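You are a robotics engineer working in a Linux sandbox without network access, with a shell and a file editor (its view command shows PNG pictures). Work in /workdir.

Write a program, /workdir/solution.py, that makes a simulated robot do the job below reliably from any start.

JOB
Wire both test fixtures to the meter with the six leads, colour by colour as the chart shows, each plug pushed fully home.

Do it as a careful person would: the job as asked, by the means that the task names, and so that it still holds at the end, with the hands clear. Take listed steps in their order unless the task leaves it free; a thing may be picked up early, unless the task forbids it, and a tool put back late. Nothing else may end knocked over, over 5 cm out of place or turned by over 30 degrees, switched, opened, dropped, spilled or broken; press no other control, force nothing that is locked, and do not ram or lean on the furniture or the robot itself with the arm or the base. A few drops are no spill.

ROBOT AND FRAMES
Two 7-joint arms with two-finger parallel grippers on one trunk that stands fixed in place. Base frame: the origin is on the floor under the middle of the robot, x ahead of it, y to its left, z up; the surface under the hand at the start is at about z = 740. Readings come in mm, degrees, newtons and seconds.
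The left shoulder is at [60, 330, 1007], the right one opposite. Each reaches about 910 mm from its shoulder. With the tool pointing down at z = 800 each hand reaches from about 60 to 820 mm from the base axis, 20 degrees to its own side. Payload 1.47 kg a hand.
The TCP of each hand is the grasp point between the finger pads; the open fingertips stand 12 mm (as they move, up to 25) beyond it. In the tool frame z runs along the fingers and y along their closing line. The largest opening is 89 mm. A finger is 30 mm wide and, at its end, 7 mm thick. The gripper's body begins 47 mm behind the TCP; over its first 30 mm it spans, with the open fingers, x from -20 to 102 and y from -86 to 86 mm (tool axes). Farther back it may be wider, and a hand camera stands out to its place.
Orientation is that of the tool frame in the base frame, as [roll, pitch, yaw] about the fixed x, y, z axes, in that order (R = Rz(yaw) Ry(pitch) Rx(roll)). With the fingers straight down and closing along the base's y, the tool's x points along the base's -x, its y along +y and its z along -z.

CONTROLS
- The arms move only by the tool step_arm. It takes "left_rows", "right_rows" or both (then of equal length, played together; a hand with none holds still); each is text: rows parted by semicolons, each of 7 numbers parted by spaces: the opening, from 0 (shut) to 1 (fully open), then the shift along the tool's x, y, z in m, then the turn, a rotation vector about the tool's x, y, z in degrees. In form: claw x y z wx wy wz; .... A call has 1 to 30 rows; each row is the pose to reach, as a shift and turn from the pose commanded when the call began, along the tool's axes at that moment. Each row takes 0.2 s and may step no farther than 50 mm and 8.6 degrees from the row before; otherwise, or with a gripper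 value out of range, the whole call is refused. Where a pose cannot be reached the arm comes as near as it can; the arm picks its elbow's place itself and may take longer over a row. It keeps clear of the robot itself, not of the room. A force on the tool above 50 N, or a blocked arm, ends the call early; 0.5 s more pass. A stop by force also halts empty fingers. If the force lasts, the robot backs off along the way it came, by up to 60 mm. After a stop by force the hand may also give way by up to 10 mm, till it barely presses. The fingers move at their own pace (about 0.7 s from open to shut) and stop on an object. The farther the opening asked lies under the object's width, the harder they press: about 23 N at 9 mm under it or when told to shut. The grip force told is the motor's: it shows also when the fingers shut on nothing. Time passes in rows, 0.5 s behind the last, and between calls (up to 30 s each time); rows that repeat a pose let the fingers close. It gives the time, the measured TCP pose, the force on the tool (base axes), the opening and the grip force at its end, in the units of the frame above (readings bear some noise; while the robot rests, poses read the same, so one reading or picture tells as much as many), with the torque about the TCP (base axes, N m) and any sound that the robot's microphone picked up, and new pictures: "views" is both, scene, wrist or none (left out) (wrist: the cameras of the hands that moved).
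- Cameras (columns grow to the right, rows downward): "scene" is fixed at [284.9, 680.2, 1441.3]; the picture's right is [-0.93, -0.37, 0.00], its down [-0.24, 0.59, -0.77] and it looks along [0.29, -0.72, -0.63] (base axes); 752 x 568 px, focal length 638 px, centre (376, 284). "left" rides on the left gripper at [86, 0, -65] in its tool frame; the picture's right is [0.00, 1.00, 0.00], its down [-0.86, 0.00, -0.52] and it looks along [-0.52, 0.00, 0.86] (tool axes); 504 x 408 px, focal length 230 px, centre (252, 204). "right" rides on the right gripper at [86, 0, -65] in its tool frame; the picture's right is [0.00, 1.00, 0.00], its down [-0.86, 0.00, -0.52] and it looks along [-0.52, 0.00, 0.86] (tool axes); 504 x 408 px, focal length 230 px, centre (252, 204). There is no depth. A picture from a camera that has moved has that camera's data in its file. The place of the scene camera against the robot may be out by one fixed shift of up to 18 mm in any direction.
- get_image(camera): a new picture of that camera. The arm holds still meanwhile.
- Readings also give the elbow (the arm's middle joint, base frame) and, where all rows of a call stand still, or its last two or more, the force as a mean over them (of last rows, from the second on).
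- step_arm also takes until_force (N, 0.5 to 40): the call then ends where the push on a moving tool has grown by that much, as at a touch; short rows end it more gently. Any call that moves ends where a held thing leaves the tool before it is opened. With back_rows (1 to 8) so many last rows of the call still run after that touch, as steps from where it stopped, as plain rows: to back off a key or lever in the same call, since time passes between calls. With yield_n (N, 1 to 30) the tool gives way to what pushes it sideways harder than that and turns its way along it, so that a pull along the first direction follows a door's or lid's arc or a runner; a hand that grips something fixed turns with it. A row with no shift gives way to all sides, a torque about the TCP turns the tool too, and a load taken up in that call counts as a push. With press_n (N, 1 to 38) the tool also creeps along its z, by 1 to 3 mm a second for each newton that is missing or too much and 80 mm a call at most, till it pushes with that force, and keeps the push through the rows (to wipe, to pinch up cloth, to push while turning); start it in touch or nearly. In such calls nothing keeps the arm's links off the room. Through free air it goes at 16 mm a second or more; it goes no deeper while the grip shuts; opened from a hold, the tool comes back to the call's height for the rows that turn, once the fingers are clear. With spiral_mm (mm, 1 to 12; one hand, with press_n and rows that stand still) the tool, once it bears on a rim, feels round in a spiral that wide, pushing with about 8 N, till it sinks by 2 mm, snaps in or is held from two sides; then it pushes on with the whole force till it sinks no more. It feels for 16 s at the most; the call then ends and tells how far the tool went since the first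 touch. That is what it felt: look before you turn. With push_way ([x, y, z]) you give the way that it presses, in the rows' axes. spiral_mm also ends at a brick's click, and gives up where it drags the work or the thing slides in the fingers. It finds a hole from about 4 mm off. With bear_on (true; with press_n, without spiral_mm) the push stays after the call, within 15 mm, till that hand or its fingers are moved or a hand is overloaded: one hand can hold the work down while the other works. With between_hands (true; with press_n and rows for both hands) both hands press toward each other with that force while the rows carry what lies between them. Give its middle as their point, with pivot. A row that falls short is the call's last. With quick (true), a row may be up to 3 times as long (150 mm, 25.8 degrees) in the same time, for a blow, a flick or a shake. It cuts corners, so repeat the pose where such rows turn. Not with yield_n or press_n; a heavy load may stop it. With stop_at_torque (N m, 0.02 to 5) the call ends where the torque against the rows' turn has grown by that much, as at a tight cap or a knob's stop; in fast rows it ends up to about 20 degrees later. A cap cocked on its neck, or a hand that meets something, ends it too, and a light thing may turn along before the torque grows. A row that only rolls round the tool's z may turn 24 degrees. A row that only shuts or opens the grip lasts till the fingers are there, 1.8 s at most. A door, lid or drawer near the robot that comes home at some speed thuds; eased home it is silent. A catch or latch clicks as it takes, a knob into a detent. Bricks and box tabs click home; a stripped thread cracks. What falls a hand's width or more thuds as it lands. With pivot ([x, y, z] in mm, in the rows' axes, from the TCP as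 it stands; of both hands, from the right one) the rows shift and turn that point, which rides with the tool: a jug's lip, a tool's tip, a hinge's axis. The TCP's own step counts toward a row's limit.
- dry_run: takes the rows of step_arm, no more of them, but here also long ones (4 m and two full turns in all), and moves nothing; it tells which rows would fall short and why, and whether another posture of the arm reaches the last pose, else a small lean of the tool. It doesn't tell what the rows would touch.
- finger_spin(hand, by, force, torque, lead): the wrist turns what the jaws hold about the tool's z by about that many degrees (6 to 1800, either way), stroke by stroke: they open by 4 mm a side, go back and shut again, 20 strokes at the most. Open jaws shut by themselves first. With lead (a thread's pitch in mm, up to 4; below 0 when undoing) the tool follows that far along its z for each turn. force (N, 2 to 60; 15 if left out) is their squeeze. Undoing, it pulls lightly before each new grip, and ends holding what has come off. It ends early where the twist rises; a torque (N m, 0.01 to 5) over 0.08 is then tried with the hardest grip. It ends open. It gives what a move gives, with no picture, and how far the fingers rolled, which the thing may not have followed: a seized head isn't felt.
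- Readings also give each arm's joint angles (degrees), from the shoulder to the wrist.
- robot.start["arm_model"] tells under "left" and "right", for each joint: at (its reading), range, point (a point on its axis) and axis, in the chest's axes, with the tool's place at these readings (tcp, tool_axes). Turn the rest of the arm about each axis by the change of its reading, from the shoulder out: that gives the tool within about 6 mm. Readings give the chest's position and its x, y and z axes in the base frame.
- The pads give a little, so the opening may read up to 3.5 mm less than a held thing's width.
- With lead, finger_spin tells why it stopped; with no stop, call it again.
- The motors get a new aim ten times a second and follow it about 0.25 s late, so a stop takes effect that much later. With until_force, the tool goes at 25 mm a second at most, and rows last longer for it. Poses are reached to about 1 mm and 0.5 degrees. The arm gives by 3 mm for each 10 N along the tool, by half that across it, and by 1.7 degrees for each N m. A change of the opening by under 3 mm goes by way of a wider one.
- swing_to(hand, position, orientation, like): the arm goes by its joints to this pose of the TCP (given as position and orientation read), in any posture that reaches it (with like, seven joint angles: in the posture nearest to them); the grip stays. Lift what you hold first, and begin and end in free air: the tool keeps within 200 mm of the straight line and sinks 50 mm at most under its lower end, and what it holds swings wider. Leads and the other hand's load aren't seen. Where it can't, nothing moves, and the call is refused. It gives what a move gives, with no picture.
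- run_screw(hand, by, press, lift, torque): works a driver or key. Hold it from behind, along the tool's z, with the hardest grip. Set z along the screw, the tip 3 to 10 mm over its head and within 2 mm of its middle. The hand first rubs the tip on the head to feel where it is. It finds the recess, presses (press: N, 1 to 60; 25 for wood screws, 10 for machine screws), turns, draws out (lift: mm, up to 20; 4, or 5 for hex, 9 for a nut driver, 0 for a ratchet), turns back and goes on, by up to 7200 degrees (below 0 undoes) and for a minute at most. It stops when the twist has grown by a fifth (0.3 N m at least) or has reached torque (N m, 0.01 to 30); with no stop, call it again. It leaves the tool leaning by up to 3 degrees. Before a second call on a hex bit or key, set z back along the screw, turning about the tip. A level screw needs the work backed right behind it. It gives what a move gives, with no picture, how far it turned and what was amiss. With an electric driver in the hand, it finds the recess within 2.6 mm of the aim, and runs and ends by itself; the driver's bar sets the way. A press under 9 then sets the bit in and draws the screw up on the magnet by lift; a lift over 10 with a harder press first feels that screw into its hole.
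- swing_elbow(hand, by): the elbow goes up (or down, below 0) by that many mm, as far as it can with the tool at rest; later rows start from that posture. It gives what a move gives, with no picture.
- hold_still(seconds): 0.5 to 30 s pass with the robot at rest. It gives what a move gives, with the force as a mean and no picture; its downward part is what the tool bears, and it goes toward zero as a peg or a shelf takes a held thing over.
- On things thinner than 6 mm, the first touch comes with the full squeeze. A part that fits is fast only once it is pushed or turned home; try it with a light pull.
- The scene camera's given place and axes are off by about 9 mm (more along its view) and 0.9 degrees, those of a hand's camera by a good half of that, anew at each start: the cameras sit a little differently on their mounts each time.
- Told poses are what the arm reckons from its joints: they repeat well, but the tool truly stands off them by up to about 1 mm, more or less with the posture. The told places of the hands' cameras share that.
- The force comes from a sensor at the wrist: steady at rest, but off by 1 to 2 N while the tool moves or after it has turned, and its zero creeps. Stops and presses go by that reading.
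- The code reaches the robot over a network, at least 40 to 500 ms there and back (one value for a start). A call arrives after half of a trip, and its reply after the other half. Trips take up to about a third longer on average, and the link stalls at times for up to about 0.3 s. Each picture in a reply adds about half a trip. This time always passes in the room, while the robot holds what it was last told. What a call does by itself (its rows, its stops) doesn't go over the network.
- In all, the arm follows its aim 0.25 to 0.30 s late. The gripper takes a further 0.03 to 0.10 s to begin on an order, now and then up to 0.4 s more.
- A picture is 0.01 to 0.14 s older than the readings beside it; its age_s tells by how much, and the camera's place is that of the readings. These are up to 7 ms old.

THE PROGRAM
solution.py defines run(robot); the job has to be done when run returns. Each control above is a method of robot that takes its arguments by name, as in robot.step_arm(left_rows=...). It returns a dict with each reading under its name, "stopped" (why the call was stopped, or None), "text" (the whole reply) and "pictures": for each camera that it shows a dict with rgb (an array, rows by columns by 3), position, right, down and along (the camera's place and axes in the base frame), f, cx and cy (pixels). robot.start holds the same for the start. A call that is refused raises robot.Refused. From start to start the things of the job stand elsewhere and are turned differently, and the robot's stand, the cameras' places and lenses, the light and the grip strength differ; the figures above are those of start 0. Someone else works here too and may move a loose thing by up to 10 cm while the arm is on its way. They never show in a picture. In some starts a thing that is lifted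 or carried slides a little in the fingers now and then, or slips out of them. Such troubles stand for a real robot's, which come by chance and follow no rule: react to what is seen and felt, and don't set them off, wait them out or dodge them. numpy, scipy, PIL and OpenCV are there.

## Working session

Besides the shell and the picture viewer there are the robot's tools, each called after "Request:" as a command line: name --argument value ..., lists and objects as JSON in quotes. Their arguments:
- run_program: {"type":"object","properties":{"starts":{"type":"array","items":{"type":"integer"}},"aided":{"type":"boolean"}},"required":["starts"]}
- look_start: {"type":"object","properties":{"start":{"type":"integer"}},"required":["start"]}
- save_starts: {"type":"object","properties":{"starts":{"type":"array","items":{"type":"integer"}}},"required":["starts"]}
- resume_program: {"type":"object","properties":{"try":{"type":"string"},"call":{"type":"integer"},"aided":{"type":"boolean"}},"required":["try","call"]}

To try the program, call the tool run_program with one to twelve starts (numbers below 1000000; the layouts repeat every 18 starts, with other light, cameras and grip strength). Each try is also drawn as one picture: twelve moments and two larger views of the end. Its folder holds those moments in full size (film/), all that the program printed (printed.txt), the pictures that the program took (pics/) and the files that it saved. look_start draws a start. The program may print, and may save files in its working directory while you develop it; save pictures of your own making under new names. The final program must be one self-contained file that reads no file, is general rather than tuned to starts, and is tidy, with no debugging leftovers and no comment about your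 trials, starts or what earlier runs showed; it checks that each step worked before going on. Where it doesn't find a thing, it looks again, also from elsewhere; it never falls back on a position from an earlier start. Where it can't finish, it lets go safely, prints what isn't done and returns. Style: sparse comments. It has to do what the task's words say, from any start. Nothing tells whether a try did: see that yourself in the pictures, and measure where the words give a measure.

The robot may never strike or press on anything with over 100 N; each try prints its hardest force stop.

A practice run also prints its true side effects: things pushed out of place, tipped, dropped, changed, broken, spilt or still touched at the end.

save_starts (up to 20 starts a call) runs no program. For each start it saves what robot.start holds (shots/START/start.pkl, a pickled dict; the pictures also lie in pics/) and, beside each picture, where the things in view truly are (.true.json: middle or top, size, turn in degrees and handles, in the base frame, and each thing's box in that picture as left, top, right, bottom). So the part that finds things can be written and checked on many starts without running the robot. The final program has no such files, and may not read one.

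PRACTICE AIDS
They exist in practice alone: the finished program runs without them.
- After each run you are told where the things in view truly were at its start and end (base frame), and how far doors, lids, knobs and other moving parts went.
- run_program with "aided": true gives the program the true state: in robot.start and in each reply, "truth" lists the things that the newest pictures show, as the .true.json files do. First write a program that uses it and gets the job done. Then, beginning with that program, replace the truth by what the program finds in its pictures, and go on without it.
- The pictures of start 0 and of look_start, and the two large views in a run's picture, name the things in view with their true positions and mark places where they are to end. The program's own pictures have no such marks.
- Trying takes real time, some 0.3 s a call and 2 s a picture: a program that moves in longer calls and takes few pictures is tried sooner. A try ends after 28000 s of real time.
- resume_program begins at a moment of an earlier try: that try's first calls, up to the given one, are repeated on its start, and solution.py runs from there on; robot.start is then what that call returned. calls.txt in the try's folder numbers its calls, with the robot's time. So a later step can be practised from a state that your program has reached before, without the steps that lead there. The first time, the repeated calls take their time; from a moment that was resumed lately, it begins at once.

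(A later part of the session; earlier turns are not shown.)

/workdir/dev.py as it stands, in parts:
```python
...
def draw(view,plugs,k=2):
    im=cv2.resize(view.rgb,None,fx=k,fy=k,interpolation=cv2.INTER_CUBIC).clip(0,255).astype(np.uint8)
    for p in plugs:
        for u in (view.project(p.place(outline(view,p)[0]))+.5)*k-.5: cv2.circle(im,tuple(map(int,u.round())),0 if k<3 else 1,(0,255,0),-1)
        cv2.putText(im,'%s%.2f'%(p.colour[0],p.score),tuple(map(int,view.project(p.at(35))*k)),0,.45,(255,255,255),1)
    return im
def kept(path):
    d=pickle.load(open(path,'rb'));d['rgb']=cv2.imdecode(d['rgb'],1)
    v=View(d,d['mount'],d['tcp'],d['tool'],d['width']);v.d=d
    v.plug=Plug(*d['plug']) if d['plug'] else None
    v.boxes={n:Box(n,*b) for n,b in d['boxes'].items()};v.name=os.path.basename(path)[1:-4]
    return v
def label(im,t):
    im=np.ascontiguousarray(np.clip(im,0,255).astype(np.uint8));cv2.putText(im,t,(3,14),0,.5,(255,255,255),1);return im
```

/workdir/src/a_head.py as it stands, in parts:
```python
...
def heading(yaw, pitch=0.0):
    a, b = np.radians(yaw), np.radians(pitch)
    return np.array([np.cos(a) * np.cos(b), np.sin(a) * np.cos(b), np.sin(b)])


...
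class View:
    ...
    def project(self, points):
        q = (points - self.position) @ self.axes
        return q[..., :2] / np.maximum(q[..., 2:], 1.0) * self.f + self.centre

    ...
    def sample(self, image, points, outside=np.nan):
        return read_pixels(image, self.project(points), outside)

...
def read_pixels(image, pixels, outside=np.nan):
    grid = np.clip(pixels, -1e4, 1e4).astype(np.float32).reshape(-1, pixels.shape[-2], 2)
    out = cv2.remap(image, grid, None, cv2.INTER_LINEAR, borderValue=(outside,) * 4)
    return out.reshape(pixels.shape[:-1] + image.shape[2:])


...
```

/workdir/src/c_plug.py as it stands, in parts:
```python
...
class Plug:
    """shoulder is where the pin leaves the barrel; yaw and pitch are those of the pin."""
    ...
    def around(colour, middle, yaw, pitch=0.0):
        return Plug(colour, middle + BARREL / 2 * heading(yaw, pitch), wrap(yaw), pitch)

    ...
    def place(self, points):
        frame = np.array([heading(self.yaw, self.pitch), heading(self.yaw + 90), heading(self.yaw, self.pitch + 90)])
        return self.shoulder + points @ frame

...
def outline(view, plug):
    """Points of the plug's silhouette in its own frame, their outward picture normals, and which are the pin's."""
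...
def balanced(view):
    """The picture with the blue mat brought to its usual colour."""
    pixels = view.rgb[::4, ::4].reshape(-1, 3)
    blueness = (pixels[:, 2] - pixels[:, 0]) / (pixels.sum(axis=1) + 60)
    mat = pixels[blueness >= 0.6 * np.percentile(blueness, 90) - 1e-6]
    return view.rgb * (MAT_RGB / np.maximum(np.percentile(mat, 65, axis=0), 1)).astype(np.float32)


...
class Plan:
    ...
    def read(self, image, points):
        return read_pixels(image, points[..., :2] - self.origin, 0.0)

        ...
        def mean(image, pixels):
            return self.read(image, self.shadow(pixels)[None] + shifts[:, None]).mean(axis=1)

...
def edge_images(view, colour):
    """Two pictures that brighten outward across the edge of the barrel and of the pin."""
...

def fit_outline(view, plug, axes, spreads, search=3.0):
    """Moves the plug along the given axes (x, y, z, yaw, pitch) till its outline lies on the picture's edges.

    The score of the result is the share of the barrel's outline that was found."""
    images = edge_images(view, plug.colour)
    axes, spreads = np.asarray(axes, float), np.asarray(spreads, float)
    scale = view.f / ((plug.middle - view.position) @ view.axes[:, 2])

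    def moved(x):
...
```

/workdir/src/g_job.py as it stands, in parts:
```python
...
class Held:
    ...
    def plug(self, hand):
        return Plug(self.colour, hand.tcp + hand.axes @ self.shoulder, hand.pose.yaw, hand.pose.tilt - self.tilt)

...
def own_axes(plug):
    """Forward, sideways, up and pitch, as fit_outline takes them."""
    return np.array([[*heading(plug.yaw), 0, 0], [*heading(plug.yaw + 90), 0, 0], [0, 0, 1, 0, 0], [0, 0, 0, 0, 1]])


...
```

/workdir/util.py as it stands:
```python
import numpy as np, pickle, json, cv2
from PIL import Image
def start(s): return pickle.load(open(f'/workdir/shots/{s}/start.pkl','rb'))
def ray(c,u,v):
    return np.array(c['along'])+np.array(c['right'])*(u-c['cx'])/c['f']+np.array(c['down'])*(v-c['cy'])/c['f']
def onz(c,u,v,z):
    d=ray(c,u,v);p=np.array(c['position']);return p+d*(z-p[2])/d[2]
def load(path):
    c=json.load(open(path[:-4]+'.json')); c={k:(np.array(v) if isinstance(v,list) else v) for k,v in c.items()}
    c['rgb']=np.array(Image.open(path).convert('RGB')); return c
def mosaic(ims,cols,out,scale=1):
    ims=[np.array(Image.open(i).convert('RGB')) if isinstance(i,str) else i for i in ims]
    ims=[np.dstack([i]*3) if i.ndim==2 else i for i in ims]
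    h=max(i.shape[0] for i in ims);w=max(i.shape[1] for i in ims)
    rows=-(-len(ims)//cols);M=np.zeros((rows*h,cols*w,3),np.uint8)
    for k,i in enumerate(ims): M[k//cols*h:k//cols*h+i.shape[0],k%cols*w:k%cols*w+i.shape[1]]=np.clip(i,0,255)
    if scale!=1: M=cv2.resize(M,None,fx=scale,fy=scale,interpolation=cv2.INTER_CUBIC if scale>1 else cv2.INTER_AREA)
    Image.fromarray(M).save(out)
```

Request:
run_program --starts '[9,5,14]' --aided true

```text
start 9: the program ran to its end; ended at 529 s after 374 calls; force stops 0; side effects: none; picture: runs/008_start9/film.png
truly, at the start (base frame, mm): red test lead middle [373.0, 336.0, 743.0]; red plug middle [512.0, 331.0, 746.0], turned -102.0 degrees; red plug middle [490.0, 272.0, 746.0], turned -105.0 degrees; black test lead middle [417.0, 0.0, 743.0]; black plug middle [550.0, 29.0, 746.0], turned -91.0 degrees; black plug middle [549.0, -35.0, 746.0], turned -91.0 degrees; yellow test lead middle [391.0, 237.0, 743.0]; yellow plug middle [520.0, 196.0, 746.0], turned -118.0 degrees; yellow plug middle [488.0, 140.0, 746.0], turned -124.0 degrees; yellow test lead middle [414.0, -83.0, 743.0]; yellow plug middle [550.0, -75.0, 746.0], turned -100.0 degrees; yellow plug middle [539.0, -138.0, 746.0], turned -100.0 degrees; black test lead middle [335.0, -294.0, 743.0]; black plug middle [467.0, -319.0, 746.0], turned -112.0 degrees; black plug middle [450.0, -363.0, 746.0], turned -104.0 degrees; red test lead middle [430.0, -295.0, 743.0]
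truly, at the end (base frame, mm): red test lead middle [479.0, 162.0, 761.0]; red plug middle [590.0, 268.0, 782.0], turned -90.0 degrees; red plug middle [614.0, 72.0, 782.0], turned -92.0 degrees; black test lead middle [480.0, 119.0, 761.0]; black plug middle [590.0, 232.0, 782.0], turned -89.0 degrees; black plug middle [613.0, 36.0, 782.0], turned -92.0 degrees; yellow test lead middle [479.0, 103.0, 760.0]; yellow plug middle [590.0, 196.0, 782.0], turned -90.0 degrees; yellow plug middle [612.0, 0.0, 782.0], turned -92.0 degrees; yellow test lead middle [488.0, -208.0, 757.0]; yellow plug middle [607.0, -144.0, 782.0], turned -92.0 degrees; yellow plug middle [622.0, -273.0, 782.0], turned -95.0 degrees; black test lead middle [492.0, -205.0, 762.0]; black plug middle [608.0, -108.0, 782.0], turned -92.0 degrees; black plug middle [619.0, -309.0, 782.0], turned -95.0 degrees; red test lead middle [502.0, -216.0, 761.0]
not done: []

start 5: the program crashed; ended at 583 s after 377 calls; force stops 0; side effects: none; picture: runs/008_start5/film.png
truly, at the start (base frame, mm): red test lead middle [425.0, 166.0, 742.0]; red plug middle [561.0, 175.0, 746.0], turned -100.0 degrees; red plug middle [550.0, 112.0, 746.0], turned -100.0 degrees; black test lead middle [474.0, -89.0, 743.0]; black plug middle [588.0, -13.0, 746.0], turned -70.0 degrees; black plug middle [610.0, -74.0, 746.0], turned -70.0 degrees; yellow test lead middle [530.0, 148.0, 744.0]; yellow plug middle [662.0, 161.0, 746.0], turned -96.0 degrees; yellow plug middle [655.0, 97.0, 746.0], turned -96.0 degrees; yellow test lead middle [533.0, -108.0, 745.0]; yellow plug middle [670.0, -139.0, 746.0], turned -129.0 degrees; yellow plug middle [630.0, -189.0, 746.0], turned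 -129.0 degrees; black test lead middle [412.0, -390.0, 742.0]; black plug middle [541.0, -348.0, 746.0], turned -80.0 degrees; black plug middle [547.0, -411.0, 746.0], turned -85.0 degrees; red test lead middle [504.0, -350.0, 743.0]
truly, at the end (base frame, mm): red test lead middle [593.0, 103.0, 761.0]; red plug middle [706.0, 212.0, 782.0], turned -78.0 degrees; red plug middle [726.0, 17.0, 782.0], turned -92.0 degrees; black test lead middle [610.0, 65.0, 764.0]; black plug middle [725.0, -19.0, 782.0], turned -92.0 degrees; black plug middle [714.0, 177.0, 782.0], turned -78.0 degrees; yellow test lead middle [601.0, 43.0, 759.0]; yellow plug middle [722.0, 142.0, 782.0], turned -78.0 degrees; yellow plug middle [723.0, -55.0, 782.0], turned -92.0 degrees; yellow test lead middle [600.0, -268.0, 760.0]; yellow plug middle [720.0, -199.0, 782.0], turned -92.0 degrees; yellow plug middle [724.0, -283.0, 782.0], turned -99.0 degrees; black test lead middle [594.0, -235.0, 759.0]; black plug middle [721.0, -163.0, 782.0], turned -92.0 degrees; black plug middle [718.0, -319.0, 782.0], turned -99.0 degrees; red test lead middle [601.0, -235.0, 759.0]
Traceback (most recent call last):
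  File "solution.py", line 1222, in run
    Job(robot).run()
    ~~~~~~~~~~~~~~^^
  File "solution.py", line 1214, in run
    self.inspect(side)
    ~~~~~~~~~~~~^^^^^^
  File "solution.py", line 1205, in inspect
    self.travel(hand, camera_pose(seat.shoulder - back * heading(seat.yaw + yaw) + high * UP, seat.yaw + yaw, tilt), FULL_OPEN)
    ~~~~~~~~~~~^^^^^^^^^^^^^^^^^^^^^^^^^^^^^^^^^^^^^^^^^^^^^^^^^^^^^^^^^^^^^^^^^^^^^^^^^^^^^^^^^^^^^^^^^^^^^^^^^^^^^^^^^^^^^^^^
  File "solution.py", line 910, in travel
    hand.move(*via, goal, opening=opening, step=45, settle=1)
    ~~~~~~~~~^^^^^^^^^^^^^^^^^^^^^^^^^^^^^^^^^^^^^^^^^^^^^^^^
  File "solution.py", line 666, in move
    raise Setback("the arm fell short")
<run_path>.Setback: the arm fell short

start 14: the program ran to its end; ended at 561 s after 377 calls; force stops 0; side effects: none; picture: runs/008_start14/film.png
truly, at the start (base frame, mm): red test lead middle [467.0, 272.0, 744.0]; red plug middle [572.0, 359.0, 746.0], turned -64.0 degrees; red plug middle [599.0, 302.0, 746.0], turned -64.0 degrees; black test lead middle [472.0, 61.0, 743.0]; black plug middle [606.0, 87.0, 746.0], turned -92.0 degrees; black plug middle [601.0, 23.0, 746.0], turned -96.0 degrees; yellow test lead middle [533.0, 267.0, 743.0]; yellow plug middle [663.0, 223.0, 746.0], turned -125.0 degrees; yellow plug middle [626.0, 169.0, 746.0], turned -117.0 degrees; yellow test lead middle [490.0, -29.0, 743.0]; yellow plug middle [620.0, -29.0, 746.0], turned -106.0 degrees; yellow plug middle [616.0, -91.0, 746.0], turned -111.0 degrees; black test lead middle [388.0, -188.0, 739.0]; black plug middle [524.0, -178.0, 746.0], turned -99.0 degrees; black plug middle [513.0, -241.0, 746.0], turned -100.0 degrees; red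 test lead middle [512.0, -236.0, 743.0]
truly, at the end (base frame, mm): red test lead middle [556.0, 297.0, 752.0]; red plug middle [712.0, 336.0, 782.0], turned -97.0 degrees; red plug middle [609.0, 305.0, 747.0], turned -19.0 degrees; black test lead middle [600.0, 203.0, 766.0]; black plug middle [699.0, 93.0, 782.0], turned -86.0 degrees; black plug middle [708.0, 300.0, 782.0], turned -97.0 degrees; yellow test lead middle [590.0, 170.0, 756.0]; yellow plug middle [703.0, 264.0, 782.0], turned -97.0 degrees; yellow plug middle [701.0, 57.0, 782.0], turned -86.0 degrees; yellow test lead middle [593.0, -159.0, 759.0]; yellow plug middle [712.0, -87.0, 782.0], turned -86.0 degrees; yellow plug middle [728.0, -210.0, 782.0], turned -89.0 degrees; black test lead middle [596.0, -150.0, 762.0]; black plug middle [710.0, -51.0, 782.0], turned -86.0 degrees; black plug middle [729.0, -246.0, 782.0], turned -90.0 degrees; red test lead middle [606.0, -158.0, 761.0]
not done: ['red plug at meter A']
```

```bash
cd /workdir && ls -l --time-style=full-iso runs/008_start*/film.png | cut -c 30- && for s in 9 5 14; do echo "--- $s"; grep -E '==|!|shift|room' runs/008_start$s/log.txt | cut -c1-150 | awk '/room [0-9]/ && !/shift/ {printf " (%s %s r%s)", $3,$5,$7; next} {printf "\n%s", $0}'; echo; done
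```

```text
069 1970-01-01 00:00:00.000000000 +0000 runs/008_start14/film.png
244 1970-01-01 00:00:00.000000000 +0000 runs/008_start5/film.png
859 1970-01-01 00:00:00.000000000 +0000 runs/008_start9/film.png
--- 9

[28 35] == yellow plug at fixture B1 [ 533.  -138.   746.1] -10.0 (right 6 r34.9)
[48 64] == yellow plug at meter B [547.  -76.  746.1] 30.0 (right 6 r9.3)
[64 88] == red plug at fixture B3 [ 558.  -324.   746.1] 5.0 (right 6 r33.1)
[85 119]     !push again [16.4 -1.1  0.3] [-0.9 -0.2 -0.6] snap
[89 123] == red plug at meter B [ 558.  -260.   746.1] -10.0
[91 128]     right tilt 6 room -7.4
[91 128]     shift: hold 68 behind, room -1.0, by [-3.5 14.9  0. ] yaw -9 turn 6
[104 142] == red plug at meter B [ 553.  -243.   746.1] -10.0 (right 6 r9.6)
[120 166] == black plug at meter B [ 476.  -288.   746.1] -55.0
[122 170]     right tilt 6 room -6.1
[122 170]     shift: hold 18 behind, room 3.9, by [-18.6 -11.3   0. ] yaw -55 turn -7
[135 185] == black plug at meter B [ 488.  -284.   746.1] -35.0
[137 188]     right tilt 6 room -2.1
[137 188]     shift: hold 18 behind, room -2.1, by [-39.4 -30.7   0. ] yaw -35 turn -15
[150 203] == black plug at meter B [ 496.  -300.   746.1] -35.0
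[152 206]     right tilt 6 room -7.4
[152 206]     shift: hold 128 behind, room 7.9, by [-13.8 -13.4   0. ] yaw -44 turn -14
[165 223] == black plug at meter B [ 494.  -304.   746.1] -35.0
[167 227]     right tilt 6 room -3.5
[167 227]     shift: hold 128 behind, room 6.9, by [-14.4  -9.9   0. ] yaw -45 turn -12
[180 242] == black plug at meter B [ 493.  -304.   746.1] -35.0
[182 246]     right tilt 6 room -7.0
[182 246]     shift: hold 128 behind, room -2.7, by [-14.2  -9.6   0. ] yaw -45 turn -12
[195 262] == black plug at meter B [ 494.  -304.   746.1] -35.0
[197 266]     right tilt 6 room -7.1
[197 266]     shift: hold 88 behind, room -4.9, by [22.   3.9  0. ] yaw -35 turn 7
[210 280] == black plug at meter B [ 510.  -305.   746.1] -40.0
[212 285]     right tilt 6 room -6.2
[212 285]     shift: hold 43 behind, room -0.1, by [16.5  7.9  0. ] yaw -36 turn 5
[225 299] == black plug at meter B [ 528.  -295.   746.1] -30.0 (right 6 r12.0)
[241 324] == black plug at fixture B2 [ 443.  -366.   746.1] -70.0 (right 6 r53.3)
[258 353] == yellow plug at fixture A3 [515.  197.  747.3] -30.0 (left 6 r36.3)
[274 378] == black plug at fixture A2 [545.   29.  747.3] 0.0 (left 6 r34.1)
[290 403] == black plug at meter A [543.  -33.  747.3] -40.0 (left 6 r74.9)
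[306 427] == yellow plug at meter A [484.  138.  747.3] -25.0 (left 6 r33.8)
[322 450] == red plug at meter A [485.  272.  747.3] -15.0 (left 6 r34.1)
[338 474] == red plug at fixture A1 [510.  331.  747.3] 50.0 (left 6 r103.3)
--- 5

[28 42] == yellow plug at fixture B1 [ 626. -185.  746.] -40.0 (right 6 r38.8)
[44 68] == yellow plug at meter B [ 672. -131.  746.] 5.0 (right 6 r53.9)
[60 95] == red plug at fixture B3 [ 639. -324.  746.] 25.0 (right 6 r16.9)
[76 122] == red plug at meter B [ 601. -268.  746.] 20.0 (right 6 r11.7)
[92 149] == black plug at fixture B2 [ 542. -411.  746.] 5.0 (right 6 r34.4)
[110 179] == black plug at meter B [ 586. -299.  746.] -5.0
[112 183]     right tilt 6 room -7.9
[112 183]     shift: hold 83 behind, room 12.2, by [  4.3 -24.7   0. ] yaw 17 turn 9
[125 200] == black plug at meter B [ 589. -296.  746.] 0.0
[127 204]     right tilt 6 room -7.4
[127 204]     shift: hold 105 behind, room 14.7, by [-22.7 -12.7   0. ] yaw 24 turn -9
[140 220] == black plug at meter B [ 589. -297.  746.] 0.0
[142 224]     right tilt 6 room -6.8
[142 224]     shift: hold 105 behind, room 14.9, by [-22.2 -13.2   0. ] yaw 24 turn -10
[155 241] == black plug at meter B [ 589. -296.  746.] 0.0
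[157 245]     right tilt 6 room -7.3
[157 245]     shift: hold 109 behind, room 17.4, by [-23.2 -12.1   0. ] yaw 24 turn -10
[170 262] == black plug at meter B [ 580. -296.  746.] 0.0
[172 266]     right tilt 6 room -7.3
[172 266]     shift: hold 101 behind, room 6.5, by [-21.8 -13.5   0. ] yaw 34 turn -10
[185 282] == black plug at meter B [ 562. -292.  746.] 10.0
[187 286]     right tilt 6 room -7.2
[187 286]     shift: hold 78 behind, room 6.8, by [ -7.  -23.3   0. ] yaw 20 turn -10
[200 303] == black plug at meter B [ 551. -298.  746.] 20.0
[202 307]     right tilt 6 room -7.2
[202 307]     shift: hold 74 behind, room 5.4, by [  9.  -18.8   0. ] yaw -52 turn 8
[215 324] == black plug at meter B [ 554. -296.  746.] 30.0
[217 329]     right tilt 6 room -6.9
[217 329]     shift: hold 103 behind, room 6.5, by [ 10.7 -10.9   0. ] yaw 20 turn 7
[230 345] == black plug at meter B [ 556. -296.  746.] 30.0
[232 350]     right tilt 6 room -6.2
[232 350]     shift: hold 78 behind, room 7.9, by [ -6.9 -37.9   0. ] yaw 20 turn -15
[245 366] == black plug at meter B [ 556. -347.  746.] 15.0 (right 6 r6.3)
[262 398] == black plug at meter A [584.  -14.  745.6] 20.0 (left 14 r36.7)
[278 424] == yellow plug at meter A [651.   98.  745.6] -5.0 (left 18 r34.8)
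[292 448]     !move left [690.6 -56.1 842.7] -0 17 err 3.7 -0.4 [0.7 0.2 0.1] None [26.9, 48.2, 11.6, 68.4, -23.2, 50.8, -134.6]
[294 451] == yellow plug at fixture A3 [659.  162.  745.6] -5.0 (left 6 r60.7)
[310 476] == red plug at fixture A1 [562.  145.  745.6] -10.0 (left 6 r6.7)
[326 503] == red plug at meter A [554.  102.  745.6] -25.0
[328 507]     left tilt 10 room -6.9
[328 507]     shift: hold 28 behind, room 7.0, by [-15.2  21.    0. ] yaw -26 turn 4
[341 523] == red plug at meter A [540.  118.  745.6] -35.0 (left 10 r7.9)
[358 552]     !push again [21.8 -0.2 -0.6] [ 1.8  0.  -1.5] snap
[362 556] == black plug at fixture A2 [619.  -84.  745.6] 0.0 (left 6 r27.9)
[377 583]     !move left [694.4 -20.1 842. ] -1 0 err 55.7 2.0 [0.1 0.8 0.4] None [20.8, 65.8, 27.7, 26.1, -25.5, 90.1, -146.2]
--- 14

[28 39] == red plug at fixture B3 [ 641.  -214.   746.1] 25.0 (right 6 r38.2)
[44 63] == yellow plug at fixture B1 [611.  -90.  746.1] -20.0 (right 6 r29.3)
[60 89] == black plug at meter B [ 518.  -178.   746.1] -10.0
[62 94]     right tilt 6 room -7.2
[62 94]     shift: hold 73 behind, room 8.1, by [-60.7  31.4   0. ] yaw -11 turn 16
[75 111] == yellow plug at meter B [602.  -32.  746.1] 45.0 (right 6 r23.0)
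[91 138] == red plug at meter B [ 615.  -155.   746.1] 25.0 (right 6 r33.3)
[107 163] == black plug at meter B [ 458.  -132.   746.1] 0.0 (right 6 r11.4)
[123 188] == black plug at fixture B2 [ 564.  -159.   746.1] -15.0 (right 6 r0.1)
[138 213]     !move right [ 330.  -400.  1029.8] -30 0 err 3.1 -0.2 [ 0.   0.  -0.3] None [-20.6, -39.2, 4.5, 135.8, 2.8, 83.7, -167.2]
[140 216] == red plug at fixture A1 [565.  356.  746.1] 25.0 (left 6 r31.7)
[156 241] == black plug at meter A [599.   88.  746.1] 0.0 (left 6 r34.5)
[172 265] == yellow plug at meter A [619.  173.  746.1] -30.0 (left 6 r40.9)
[188 290] == red plug at meter A [610.  270.  746.1] 30.0
[190 294]     left tilt 6 room -6.0
[190 294]     shift: hold 111 behind, room 4.2, by [-12.1   7.4   0. ] yaw -32 turn 7
[203 310] == red plug at meter A [601.  259.  746.1] 25.0
[205 313]     left tilt 6 room -6.5
[205 313]     shift: hold 58 behind, room 4.0, by [-11.2  16.2   0. ] yaw 19 turn 7
[212 322]     !move left [550.4 258.2 744.3] 27 2 err 13.1 -4.6 [-0.1 -0.1  0. ] stopped in row 3 (left hand): the held thing left the tool; the comma
[218 328] == yellow plug at fixture A3 [651.  242.  746.1] -10.0 (left 6 r24.7)
[234 352] == red plug at meter A [646.  283.  746.1] 40.0
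[236 356]     left tilt 18 room -7.3
[236 356]     shift: hold 38 behind, room 3.3, by [-17.7   4.7   0. ] yaw 36 turn 5
[238 361]     !SETBACK the fingers came down on something
[242 365] == red plug at meter A [655.  286.  746.1] 35.0
[244 370]     left tilt 8 room -6.8
[244 370]     shift: hold 122 behind, room -2.2, by [-14.5   2.3   0. ] yaw -14 turn 7
[257 385] == red plug at meter A [647.  282.  746.1] 35.0
[259 389]     left tilt 8 room -7.0
[259 389]     shift: hold 23 behind, room -7.0, by [-12.8  17.    0. ] yaw 35 turn 7
[261 392]     !SETBACK the fingers came down on something
[265 397] == black plug at fixture A2 [597.   22.  746.1] -5.0 (left 6 r45.3)
[281 423] == red plug at meter A [650.  283.  746.1] 30.0
[283 426]     left tilt 8 room -7.0
[283 426]     shift: hold 28 behind, room -8.0, by [ -4.9 -43.2   0. ] yaw 34 turn -12
[285 430]     !SETBACK the fingers came down on something
[289 434] == red plug at meter A [656.  289.  746.1] 35.0
[291 438]     left tilt 8 room -6.6
[291 438]     shift: hold 68 behind, room -6.8, by [-24.5  17.9   0. ] yaw 29 turn 12
[293 442]     !SETBACK the fingers came down on something
[297 446] == red plug at meter A [657.  289.  746.1] 35.0
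[299 450]     left tilt 8 room -6.8
[299 450]     shift: hold 63 behind, room -7.4, by [-25.2  18.9   0. ] yaw 31 turn 12
[306 459]     !move left [592.1 279.9 744.3] 43 2 err 26.5 -9.7 [1.2 0.5 1. ] stopped in row 3 (left hand): the held thing left the tool; the commande
[312 465] == red plug at meter A [653.  290.  746.1] 40.0
[314 468]     left tilt 8 room -7.4
[314 468]     shift: hold 68 behind, room -6.8, by [-7.9 20.6  0. ] yaw 31 turn 8
[327 488] == red plug at meter A [651.  300.  746.1] 40.0
[329 492]     left tilt 18 room -4.0
[329 492]     shift: hold 23 behind, room -6.2, by [-17.7  15.6   0. ] yaw 38 turn 7
[340 506]     !move left [627.3 308.3 794.8] 45 8 err 3.6 0.0 [-0.1 -0.2 -0.7] None [-37.2, 35.7, 46.7, 108.0, -43.4, 48.9, -102.1]
[342 509] == red plug at meter A [637.  309.  746.1] 55.0
[344 512]     left tilt 6 room -5.0
[344 512]     shift: hold 18 behind, room 7.1, by [-35.4  -3.7   0. ] yaw 54 turn 9
```

```bash
cd /workdir && cat > top.py <<'E'
from dev import *
# top.py run:from-to[,run:from-to] pattern[,pattern] [cols] [scale] [half width]
ims=[];H=int(sys.argv[5]) if len(sys.argv)>5 else 220
for spec in sys.argv[1].split(','):
    run,rng=(spec.split(':')+['0-9999'])[:2];a,b=map(int,rng.split('-'))
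    fs=sorted(f for p in sys.argv[2].split(',') for f in glob.glob(f'runs/{run}/v*_{p}*.pkl') if a<=int(os.path.basename(f)[1:].split('_')[0])<=b)
    for v in map(kept,fs):
        m=v.boxes['meter'].centre
        y,x=np.meshgrid(v.position[1]+np.arange(H,-H,-1.),m[0]+np.arange(50,-300,-1.))
        ims.append(label(v.sample(balanced(v),np.dstack([x,y,0*x+746]),0)*1.2,run.split('start')[1]+':'+v.name))
mosaic(ims,int(sys.argv[3]) if len(sys.argv)>3 else 4,'tmp/a.png',float(sys.argv[4]) if len(sys.argv)>4 else .8)
E
cat > show.py <<'E'
from dev import *
# show.py run:from-to[,..] pattern[,pattern] [cols] [scale]   (pictures turned upright)
ims=[]
for spec in sys.argv[1].split(','):
    run,rng=(spec.split(':')+['0-9999'])[:2];a,b=map(int,rng.split('-'))
    fs=sorted(f for p in sys.argv[2].split(',') for f in glob.glob(f'runs/{run}/v*_{p}*.pkl') if a<=int(os.path.basename(f)[1:].split('_')[0])<=b)
    ims+=[label(v.rgb[::-1,::-1][50:360,92:-92]*1.2,run.split('start')[1]+':'+v.name) for v in map(kept,fs)]
mosaic(ims,int(sys.argv[3]) if len(sys.argv)>3 else 5,'tmp/a.png',float(sys.argv[4]) if len(sys.argv)>4 else 1)
E
python3 top.py 008_start9:60-170,008_start5:60-130,008_start14:135-245 over 5 0.75
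```

```text
(no output)
```

View /workdir/tmp/a.png

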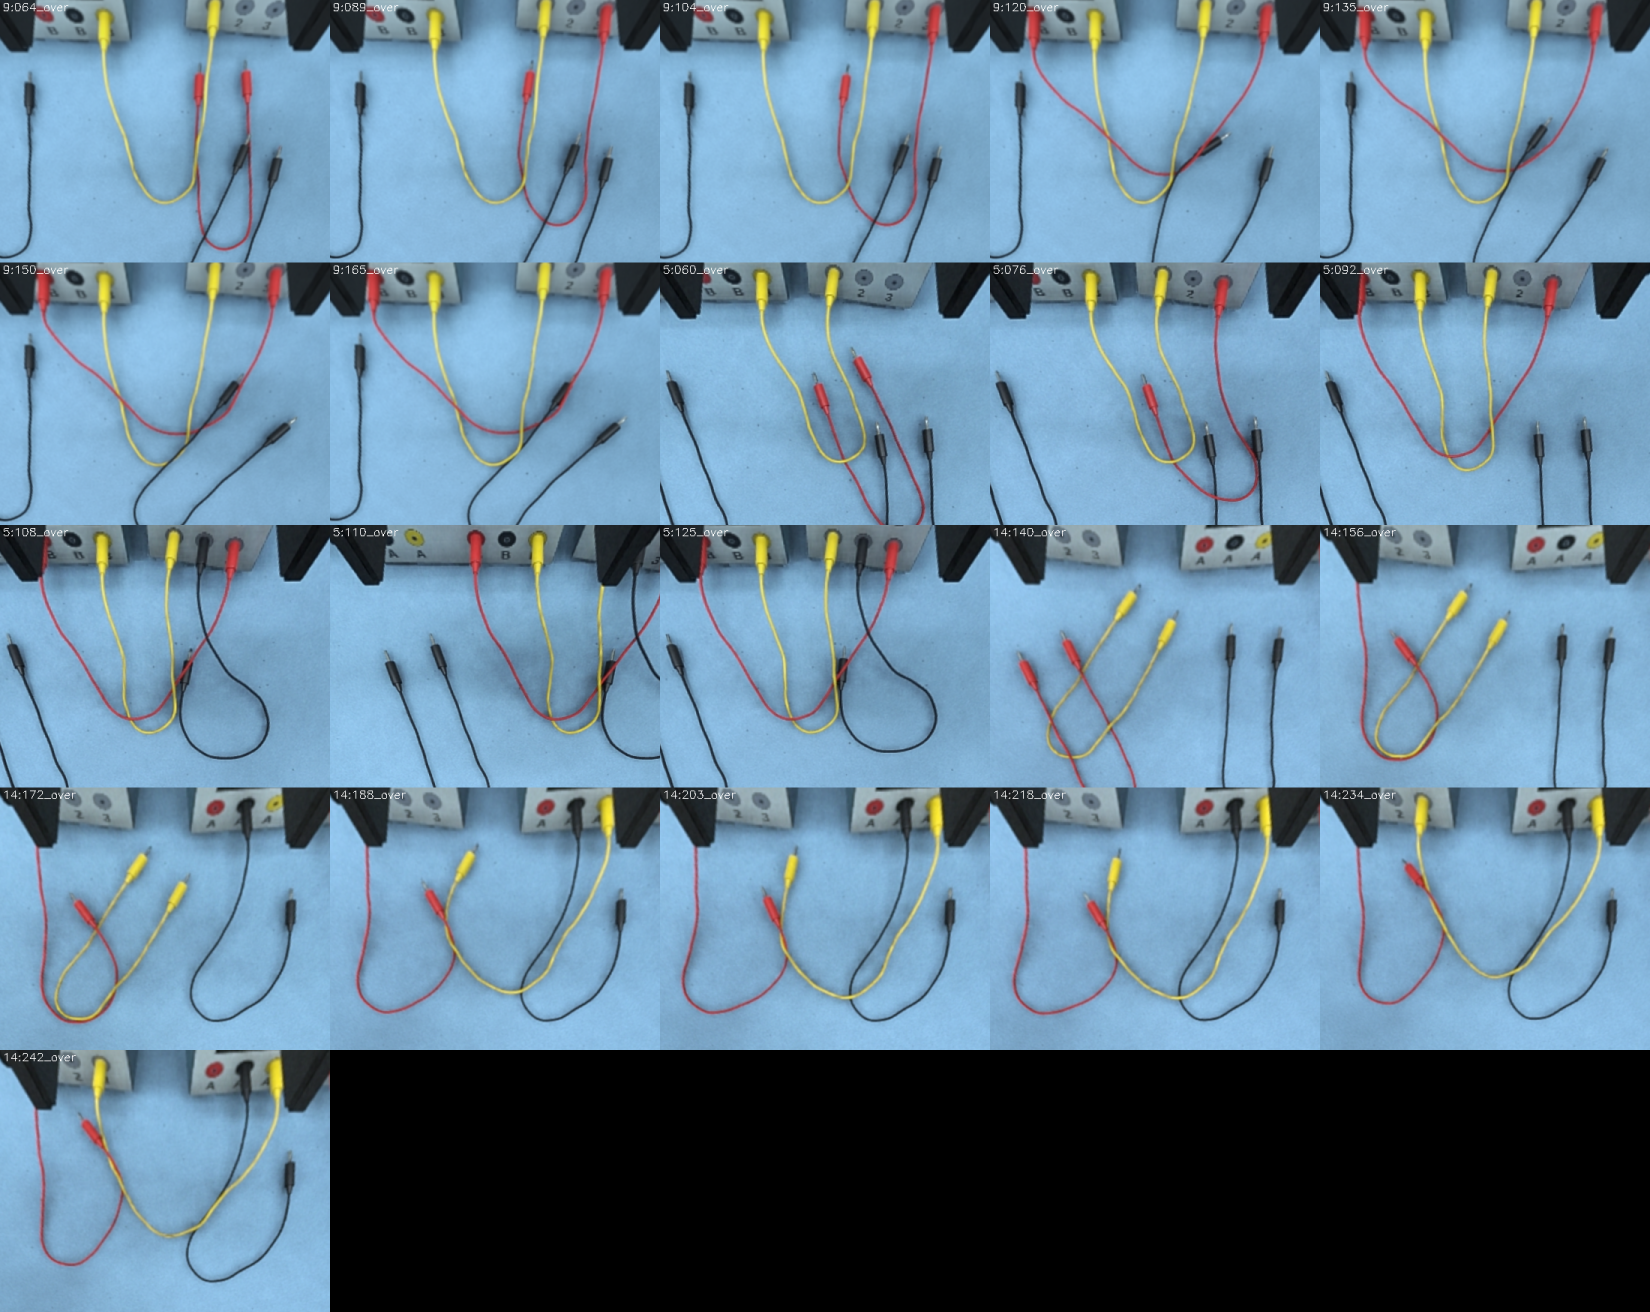

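```bash
cd /workdir && python3 show.py 008_start5:111-152,008_start9:121-150,008_start14:189-238 hover,hold,drawn,fail 6 0.85; grep -h touch runs/008_start5/log.txt | cut -d' ' -f1,9,11 | tr '\n' ' '
```

```text
[34 1.2 12.8 [50 1.1 12.8 [66 1.0 12.8 [82 1.3 12.8 [98 1.1 12.8 [116 4.2 0.0 [131 4.3 0.0 [146 4.1 0.0 [161 4.4 0.0 [176 1.1 2.5 [191 1.0 2.8 [206 4.4 2.5 [221 0.9 2.0 [236 4.3 2.0 [251 1.2 12.8 [268 2.5 12.8 [284 2.5 12.8 [300 2.7 12.8 [316 2.6 13.2 [332 2.4 12.8 [347 2.1 12.8 [368 2.3 12.8 
```

View /workdir/tmp/a.png

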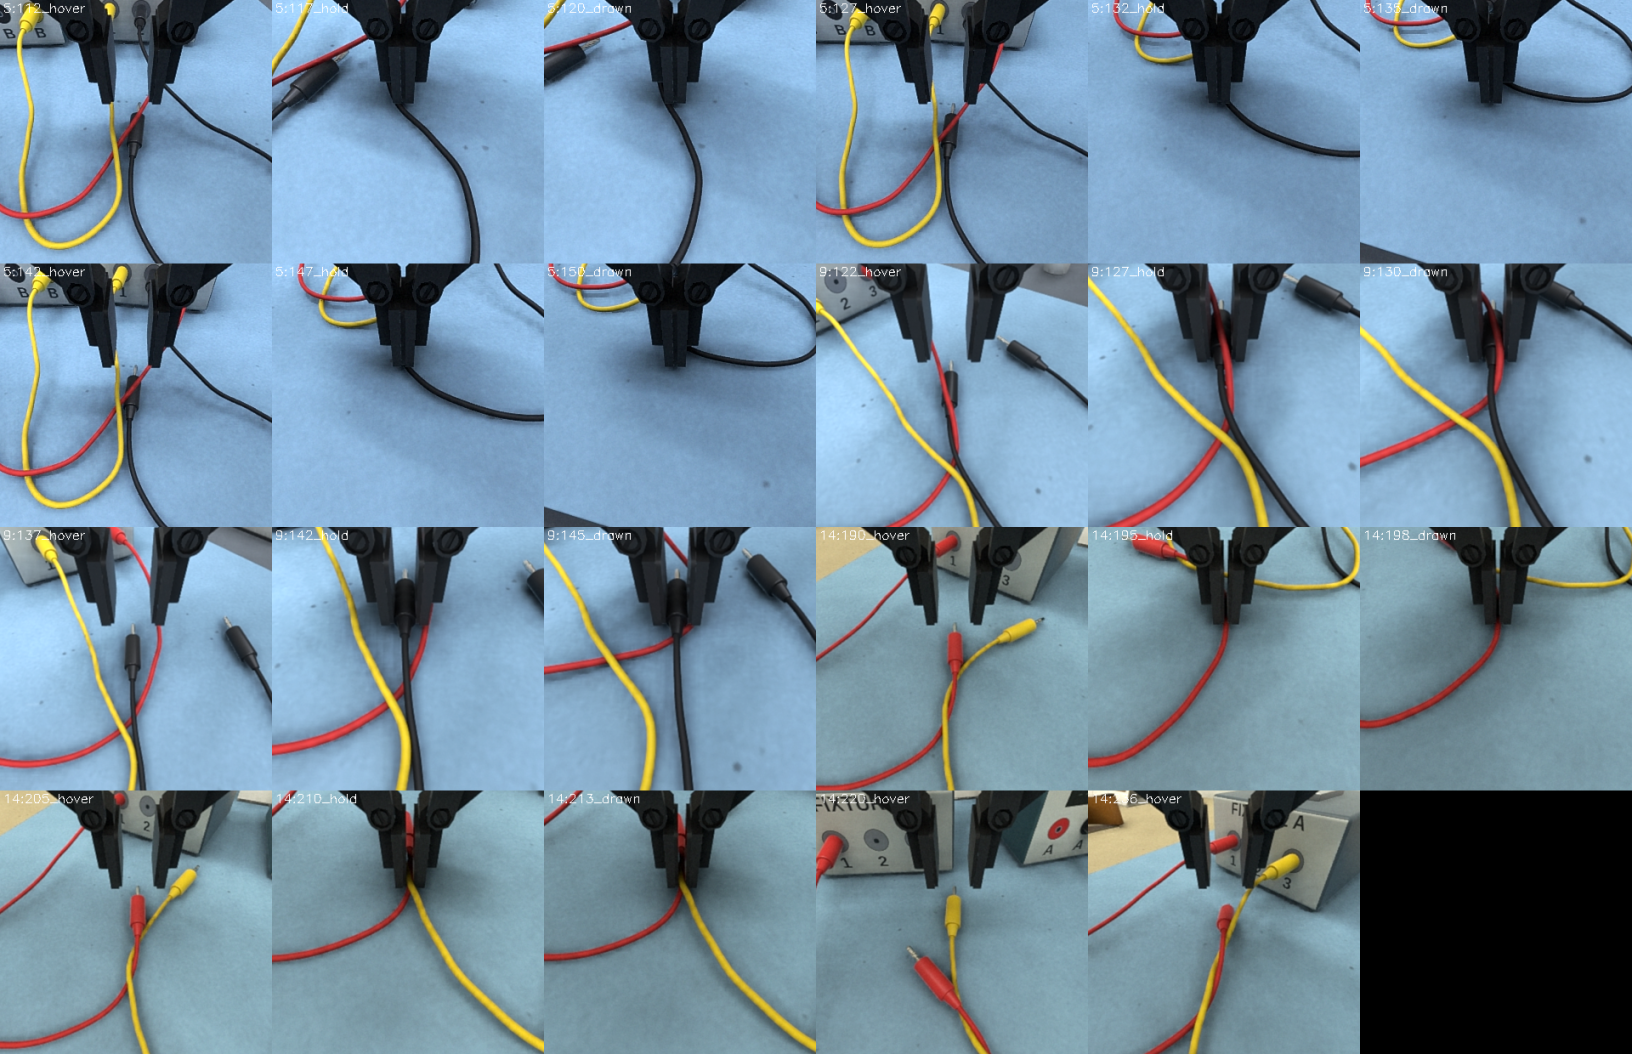

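```bash
cd /workdir && awk -F'[][ ]' '$2>=70 && $2<=86' runs/008_start9/log.txt | cut -c1-140; echo; awk -F'[][ ]' '$2>=347 && $2<=359' runs/008_start5/log.txt | cut -c1-140; for s in 9 5 14; do grep -h ' slide' runs/008_start$s/log.txt | sed 's/.*slide//; s/width.*//; s/score//' | tr '\n' ' '; echo; grep -h 'hole score' runs/008_start$s/log.txt | sed 's/.*score//' | tr '\n' ' '; echo;  grep -h ' push \[' runs/008_start$s/log.txt | sed 's/.*push//; s/\] .*/]/' | tr '\n' ' '; echo; done
```

```text
[70 99]     touch at 0.7 width 12.9
[71 99]     grip [ 563.7 -325.9  746.1] yaw 3.2 pitch 0.0 score 0.85 
[73 102]     carried [ 583.2 -342.9  781.5] yaw -5.1 pitch 0.0 score 0.00 
[73 102]     slide [0.3 0.3] score 0.85 width 12.9
[73 102]     sighted [ 583.2 -342.5  781.5] yaw -5.1 pitch 0.0 score 0.85 
[73 102]       hole score 0.96
[75 105]     probe [ 4.6 -0.4  0.1] [ 0.   0.4 -0.1] tilt 6 [-1.   0.2  0. ]
[77 107]     carried [ 584.6 -343.4  782.8] yaw -4.8 pitch 0.1 score 0.00 
[77 107]     slide [ 1.1 -0.2] score 0.91 width 12.9
[77 107]     sighted [ 584.8 -343.7  783.2] yaw -4.8 pitch -2.9 score 0.83 
[77 107]       hole score 0.94
[79 110]     probe [ 0.6  0.  -0.6] [-0.3  0.3  0.5] tilt 9 [-0.8  0.2  0. ]
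[81 111]     carried [ 582.8 -343.1  780.4] yaw -5.3 pitch 0.2 score 0.00 
[81 111]     slide [0.5 0.3] score 0.84 width 12.9
[81 111]     sighted [ 583.2 -342.8  780.4] yaw -5.3 pitch 0.1 score 0.88 
[81 111]       hole score 0.95
[83 115]     probe [ 8.7 -0.7  0.4] [-3.   1.2 -1.1] tilt 9 [-1.   0.4  0. ]
[84 117]     push [16.1 -1.   0.4] [-0.5 -0.1 -0.5] snap
[85 119]     !push again [16.4 -1.1  0.3] [-0.9 -0.2 -0.6] snap
[85 119]     home [ 614.3 -345.5  782.1] yaw -4.8 pitch -0.7 score 0.00 

[347 533]     touch at 2.1 width 12.8
[348 533]     grip [544.  115.2 745.6] yaw -36.0 pitch 0.0 score 0.76 | est-true [ 1.   0.2 -0.4] yaw 0.0 truetilt 90
[350 538]     carried [692.   15.4 780.3] yaw -1.1 pitch 0.2 score 0.00 | est-true [1.  0.4 0.3] yaw -1.1 truetilt 91
[350 538]     slide [ 0.5 -0.6] score 0.88 width 12.8
[350 538]     sighted [692.   14.8 780.3] yaw -1.1 pitch 0.2 score 0.88 | est-true [ 1.  -0.2  0.3] yaw -1.1 truetilt 91
[350 538]       hole score 0.91
[352 542]     probe [ 1.2 -0.7 -0.2] [-0.5  0.1  0.8] tilt 10 [-1.1  0.1  0. ]
[354 544]     carried [691.7  16.1 780. ] yaw -0.7 pitch 0.0 score 0.00 | est-true [ 0.7 -0.9  0. ] yaw -0.7 truetilt 90
[354 544]     slide [ 0.4 -0.1] score 0.75 width 12.8
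[354 544]     sighted [692.  16. 780.] yaw -0.7 pitch -0.2 score 0.79 | est-true [ 1. -1. -0.] yaw -0.7 truetilt 90
[354 544]       hole score 0.90
[356 548]     probe [ 9.6 -0.6  0.4] [-2.3 -0.7  0.5] tilt 10 [-1.3 -0.   0. ]
[357 550]     push [16.8 -0.9  0.1] [-0.9 -0.9 -0.7] snap
[358 552]     !push again [21.8 -0.2 -0.6] [ 1.8  0.  -1.5] snap
[358 552]     home [728.2  15.8 780.5] yaw -1.2 pitch -0.2 score 0.00 | est-true [ 2.2 -0.2 -0.5] yaw -0.2 truetilt 92
 [ 0.6 -0.1]  0.96   [0.2 0.1]  1.00   [0.2 0.4]  0.81   [0.3 0.3]  0.85   [ 1.1 -0.2]  0.91   [0.5 0.3]  0.84   [0.4 0.2]  0.89   [ 0.6 -1. ]  0.69   [ 0.5 -0.7]  0.94   [-0.5  0.1]  1.00   [0.3 0.2]  0.84   [-0.9 -0.2]  0.84   [-0.5  0.4]  0.91   [0.3 0.4]  0.91   [ 0.2 -0.5]  1.00  
 0.95  0.95  0.99  0.96  0.94  0.95  0.93  0.97  0.95  0.94  0.93  0.95  0.99  0.85  0.94 
 [18.6 -1.3 -0.7]  [18.2 -0.3  0.2]  [16.1 -1.   0.4]  [18.1 -0.3 -0.7]  [18.1 -0.9 -0. ]  [18.6 -1.  -0.7]  [19.   0.6  0.1]  [18.2  0.7  0. ]  [18.9 -0.1 -0.1]  [18.6 -0.3 -0.5]  [18.6 -0.2  0.2]  [18.5  0.7 -0.4] 
 [ 0.3 -0.2]  0.78   [-0.5  0. ]  0.96   [0.1 0.4]  0.89   [-0.5  0. ]  0.76   [0.3 0.2]  0.93   [0.9 0.2]  0.94   [1.3 0.5]  0.81   [ 0.5 -0.1]  0.95   [ 0.1 -0.2]  0.89   [-0.4 -0.6]  0.85   [ 0.5 -0.6]  0.88   [ 0.4 -0.1]  0.75   [ 1.5 -0.1]  0.76  
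 0.92  0.98  0.93  0.88  0.92  0.95  0.96  0.99  0.95  0.95  0.91  0.90  0.92 
 [17.6 -3.   0.3]  [18.3 -0.6 -0.5]  [18.2 -2.7 -0. ]  [18.8 -0.4 -0.2]  [17.6 -2.3 -0.4]  [18.2  0.  -1.2]  [19.7 -0.1 -1.3]  [17.3 -0.6 -0.4]  [17.5  3.4  0.1]  [17.9  3.8 -0.2]  [16.8 -0.9  0.1]  [22.   4.3 -2.1] 
 [0.4 0.4]  0.96   [0. 0.]  1.00   [1.1 0.2]  0.98   [0.6 0.5]  0.96   [ 0.3 -0.1]  0.83   [ 0.3 -0.3]  0.81   [ 1.  -0.4]  0.93   [1.5 0.2]  0.82   [-0.7  0.7]  0.95   [-0.1 -0.1]  0.87   [ 0.5 -0.1]  0.85  
 0.96  0.95  0.99  0.93  0.96  0.95  0.97  0.95  0.99  0.97  0.96 
 [18.   1.  -0.6]  [18.1  0.2 -0.1]  [18.5  1.5 -0.7]  [18.6  1.8 -0.5]  [18.5  1.8 -0.6]  [18.6  0.8 -0.3]  [17.9 -2.1 -0. ]  [20.3  1.8 -1.2]  [19.3  2.3 -0.4]  [19.3 -2.5 -0.4]  [19.  -2.3 -0.7] 
```

```bash
cd /workdir && python3 - <<'E'
p='src/c_plug.py';s=open(p).read()
s=s.replace('''def fit_outline(''','''def seek_outline(views, plug, shifts, turns=(0,), pitches=(0,)):
    """Of all these changes to the plug's pose, the one that puts its outline best on the pictures' edges."""
    images = [edge_images(view, plug.colour) for view in views]
    tried = []
    for turn, pitch in itertools.product(turns, pitches):
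        trial = Plug.around(plug.colour, plug.middle, plug.yaw + turn, plug.pitch + pitch)
        scores = -0.001 * (np.linalg.norm(shifts, axis=1) + abs(pitch))
        for view, (body, metal) in zip(views, images):
            points, normals, pin = outline(view, trial)
            pixels = view.project(trial.place(points) + shifts[:, None])
            steps = [read_pixels(image, pixels + 1.5 * normals) - read_pixels(image, pixels - 1.5 * normals)
                     for image in (metal, body)]
            scores = scores + np.tanh(np.nan_to_num(np.where(pin, *steps)) / 0.35).mean(axis=1) / len(views)
        tried.append(Plug(plug.colour, trial.shoulder + shifts[scores.argmax()], trial.yaw, trial.pitch, scores.max()))
    return max(tried, key=lambda p: p.score)


def lattice(*spans):
    """All sums of steps along some directions, each given as (direction, first, last, spacing)."""
    rows = [np.outer(np.arange(first, last + spacing / 2, spacing), way) for way, first, last, spacing in spans]
    return np.array([np.sum(steps, axis=0) for steps in itertools.product(*rows)])


def fit_outline(''')
open(p,'w').write(s)
E
cat > t12.py <<'E'
from dev import *
ims=[]
for f in sorted(glob.glob('runs/008_start9/v*check.pkl')+glob.glob('runs/008_start14/v*check.pkl')):
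    v=kept(f);S=[Plug(*e) for e in v.d['extra']];R=[];o=[]
    for p in S:
        a=heading(p.yaw);q=seek_outline([v],p,lattice((a,-16,3,.5)));r=fit_outline(v,q,own_axes(q)[:1],[3],1.5);R.append(r)
        o.append('%s %.1f (%.2f) %.1f (%.2f)'%(p.colour[0],(q.shoulder-p.shoulder)@a,q.score,(r.shoulder-p.shoulder)@a,r.score))
    print(v.name,' | '.join(o))
    c=v.project(S[1].middle).astype(int)*2
    ims.append(draw(v,R,2)[c[1]-80:c[1]+80,c[0]-140:c[0]+140][::-1,::-1]*1.2)
mosaic(ims,4,'tmp/a.png',1.3)
E
python3 t12.py
```

```text
357_check r 3.0 (0.18) 4.3 (0.20) | b 3.0 (0.56) 4.1 (0.50) | y 1.0 (0.72) 2.2 (0.89)
359_check r 3.0 (0.17) 4.1 (0.17) | b 2.5 (0.50) 4.2 (0.50) | y -0.5 (0.74) 2.8 (0.77)
361_check r -0.5 (0.71) 0.7 (1.00) | b 0.5 (0.69) 0.4 (0.68) | y -1.0 (0.77) 0.3 (1.00)
363_check r -1.0 (0.70) 0.3 (1.00) | b 0.0 (0.67) 0.1 (0.74) | y -1.5 (0.80) 0.1 (1.00)
368_check r 0.0 (0.64) 1.2 (0.79) | b 3.0 (0.55) 4.0 (0.70) | y -2.5 (0.70) 1.1 (0.78)
370_check r -2.0 (0.66) 0.1 (0.87) | b 2.5 (0.53) 3.9 (0.66) | y 0.5 (0.74) 2.3 (0.89)
372_check y -1.5 (0.79) 0.2 (1.00) | b 0.5 (0.73) 0.2 (0.84) | r -1.0 (0.73) 0.2 (1.00)
374_check y -1.5 (0.81) 0.5 (1.00) | b 0.5 (0.70) 0.6 (0.98) | r -1.0 (0.73) 0.4 (1.00)
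354_check r 1.0 (0.63) 1.2 (0.86) | b 3.0 (0.56) 4.5 (0.73) | y 0.5 (0.71) 2.1 (0.97)
356_check r 0.5 (0.66) 1.6 (0.89) | b 3.0 (0.51) 4.0 (0.65) | y -1.5 (0.73) 0.6 (0.95)
358_check r -0.5 (0.72) 0.1 (1.00) | b 0.5 (0.69) 0.5 (1.00) | y -1.0 (0.78) 0.6 (1.00)
360_check r -0.5 (0.72) 0.3 (1.00) | b 1.0 (0.67) 0.4 (0.97) | y -1.0 (0.79) 0.6 (1.00)
365_check r 1.0 (0.66) 1.8 (0.89) | b 3.0 (0.53) 3.9 (0.66) | y 0.5 (0.68) 2.0 (0.86)
367_check r -0.5 (0.66) 0.4 (0.95) | b 3.0 (0.50) 4.1 (0.48) | y 1.0 (0.70) 3.0 (0.88)
369_check y -1.0 (0.78) 0.3 (1.00) | b 1.0 (0.69) 1.0 (1.00) | r -1.0 (0.72) -0.2 (1.00)
371_check y -2.0 (0.80) -0.3 (1.00) | b 0.5 (0.66) 0.1 (0.88) | r -1.5 (0.71) -0.7 (1.00)
```

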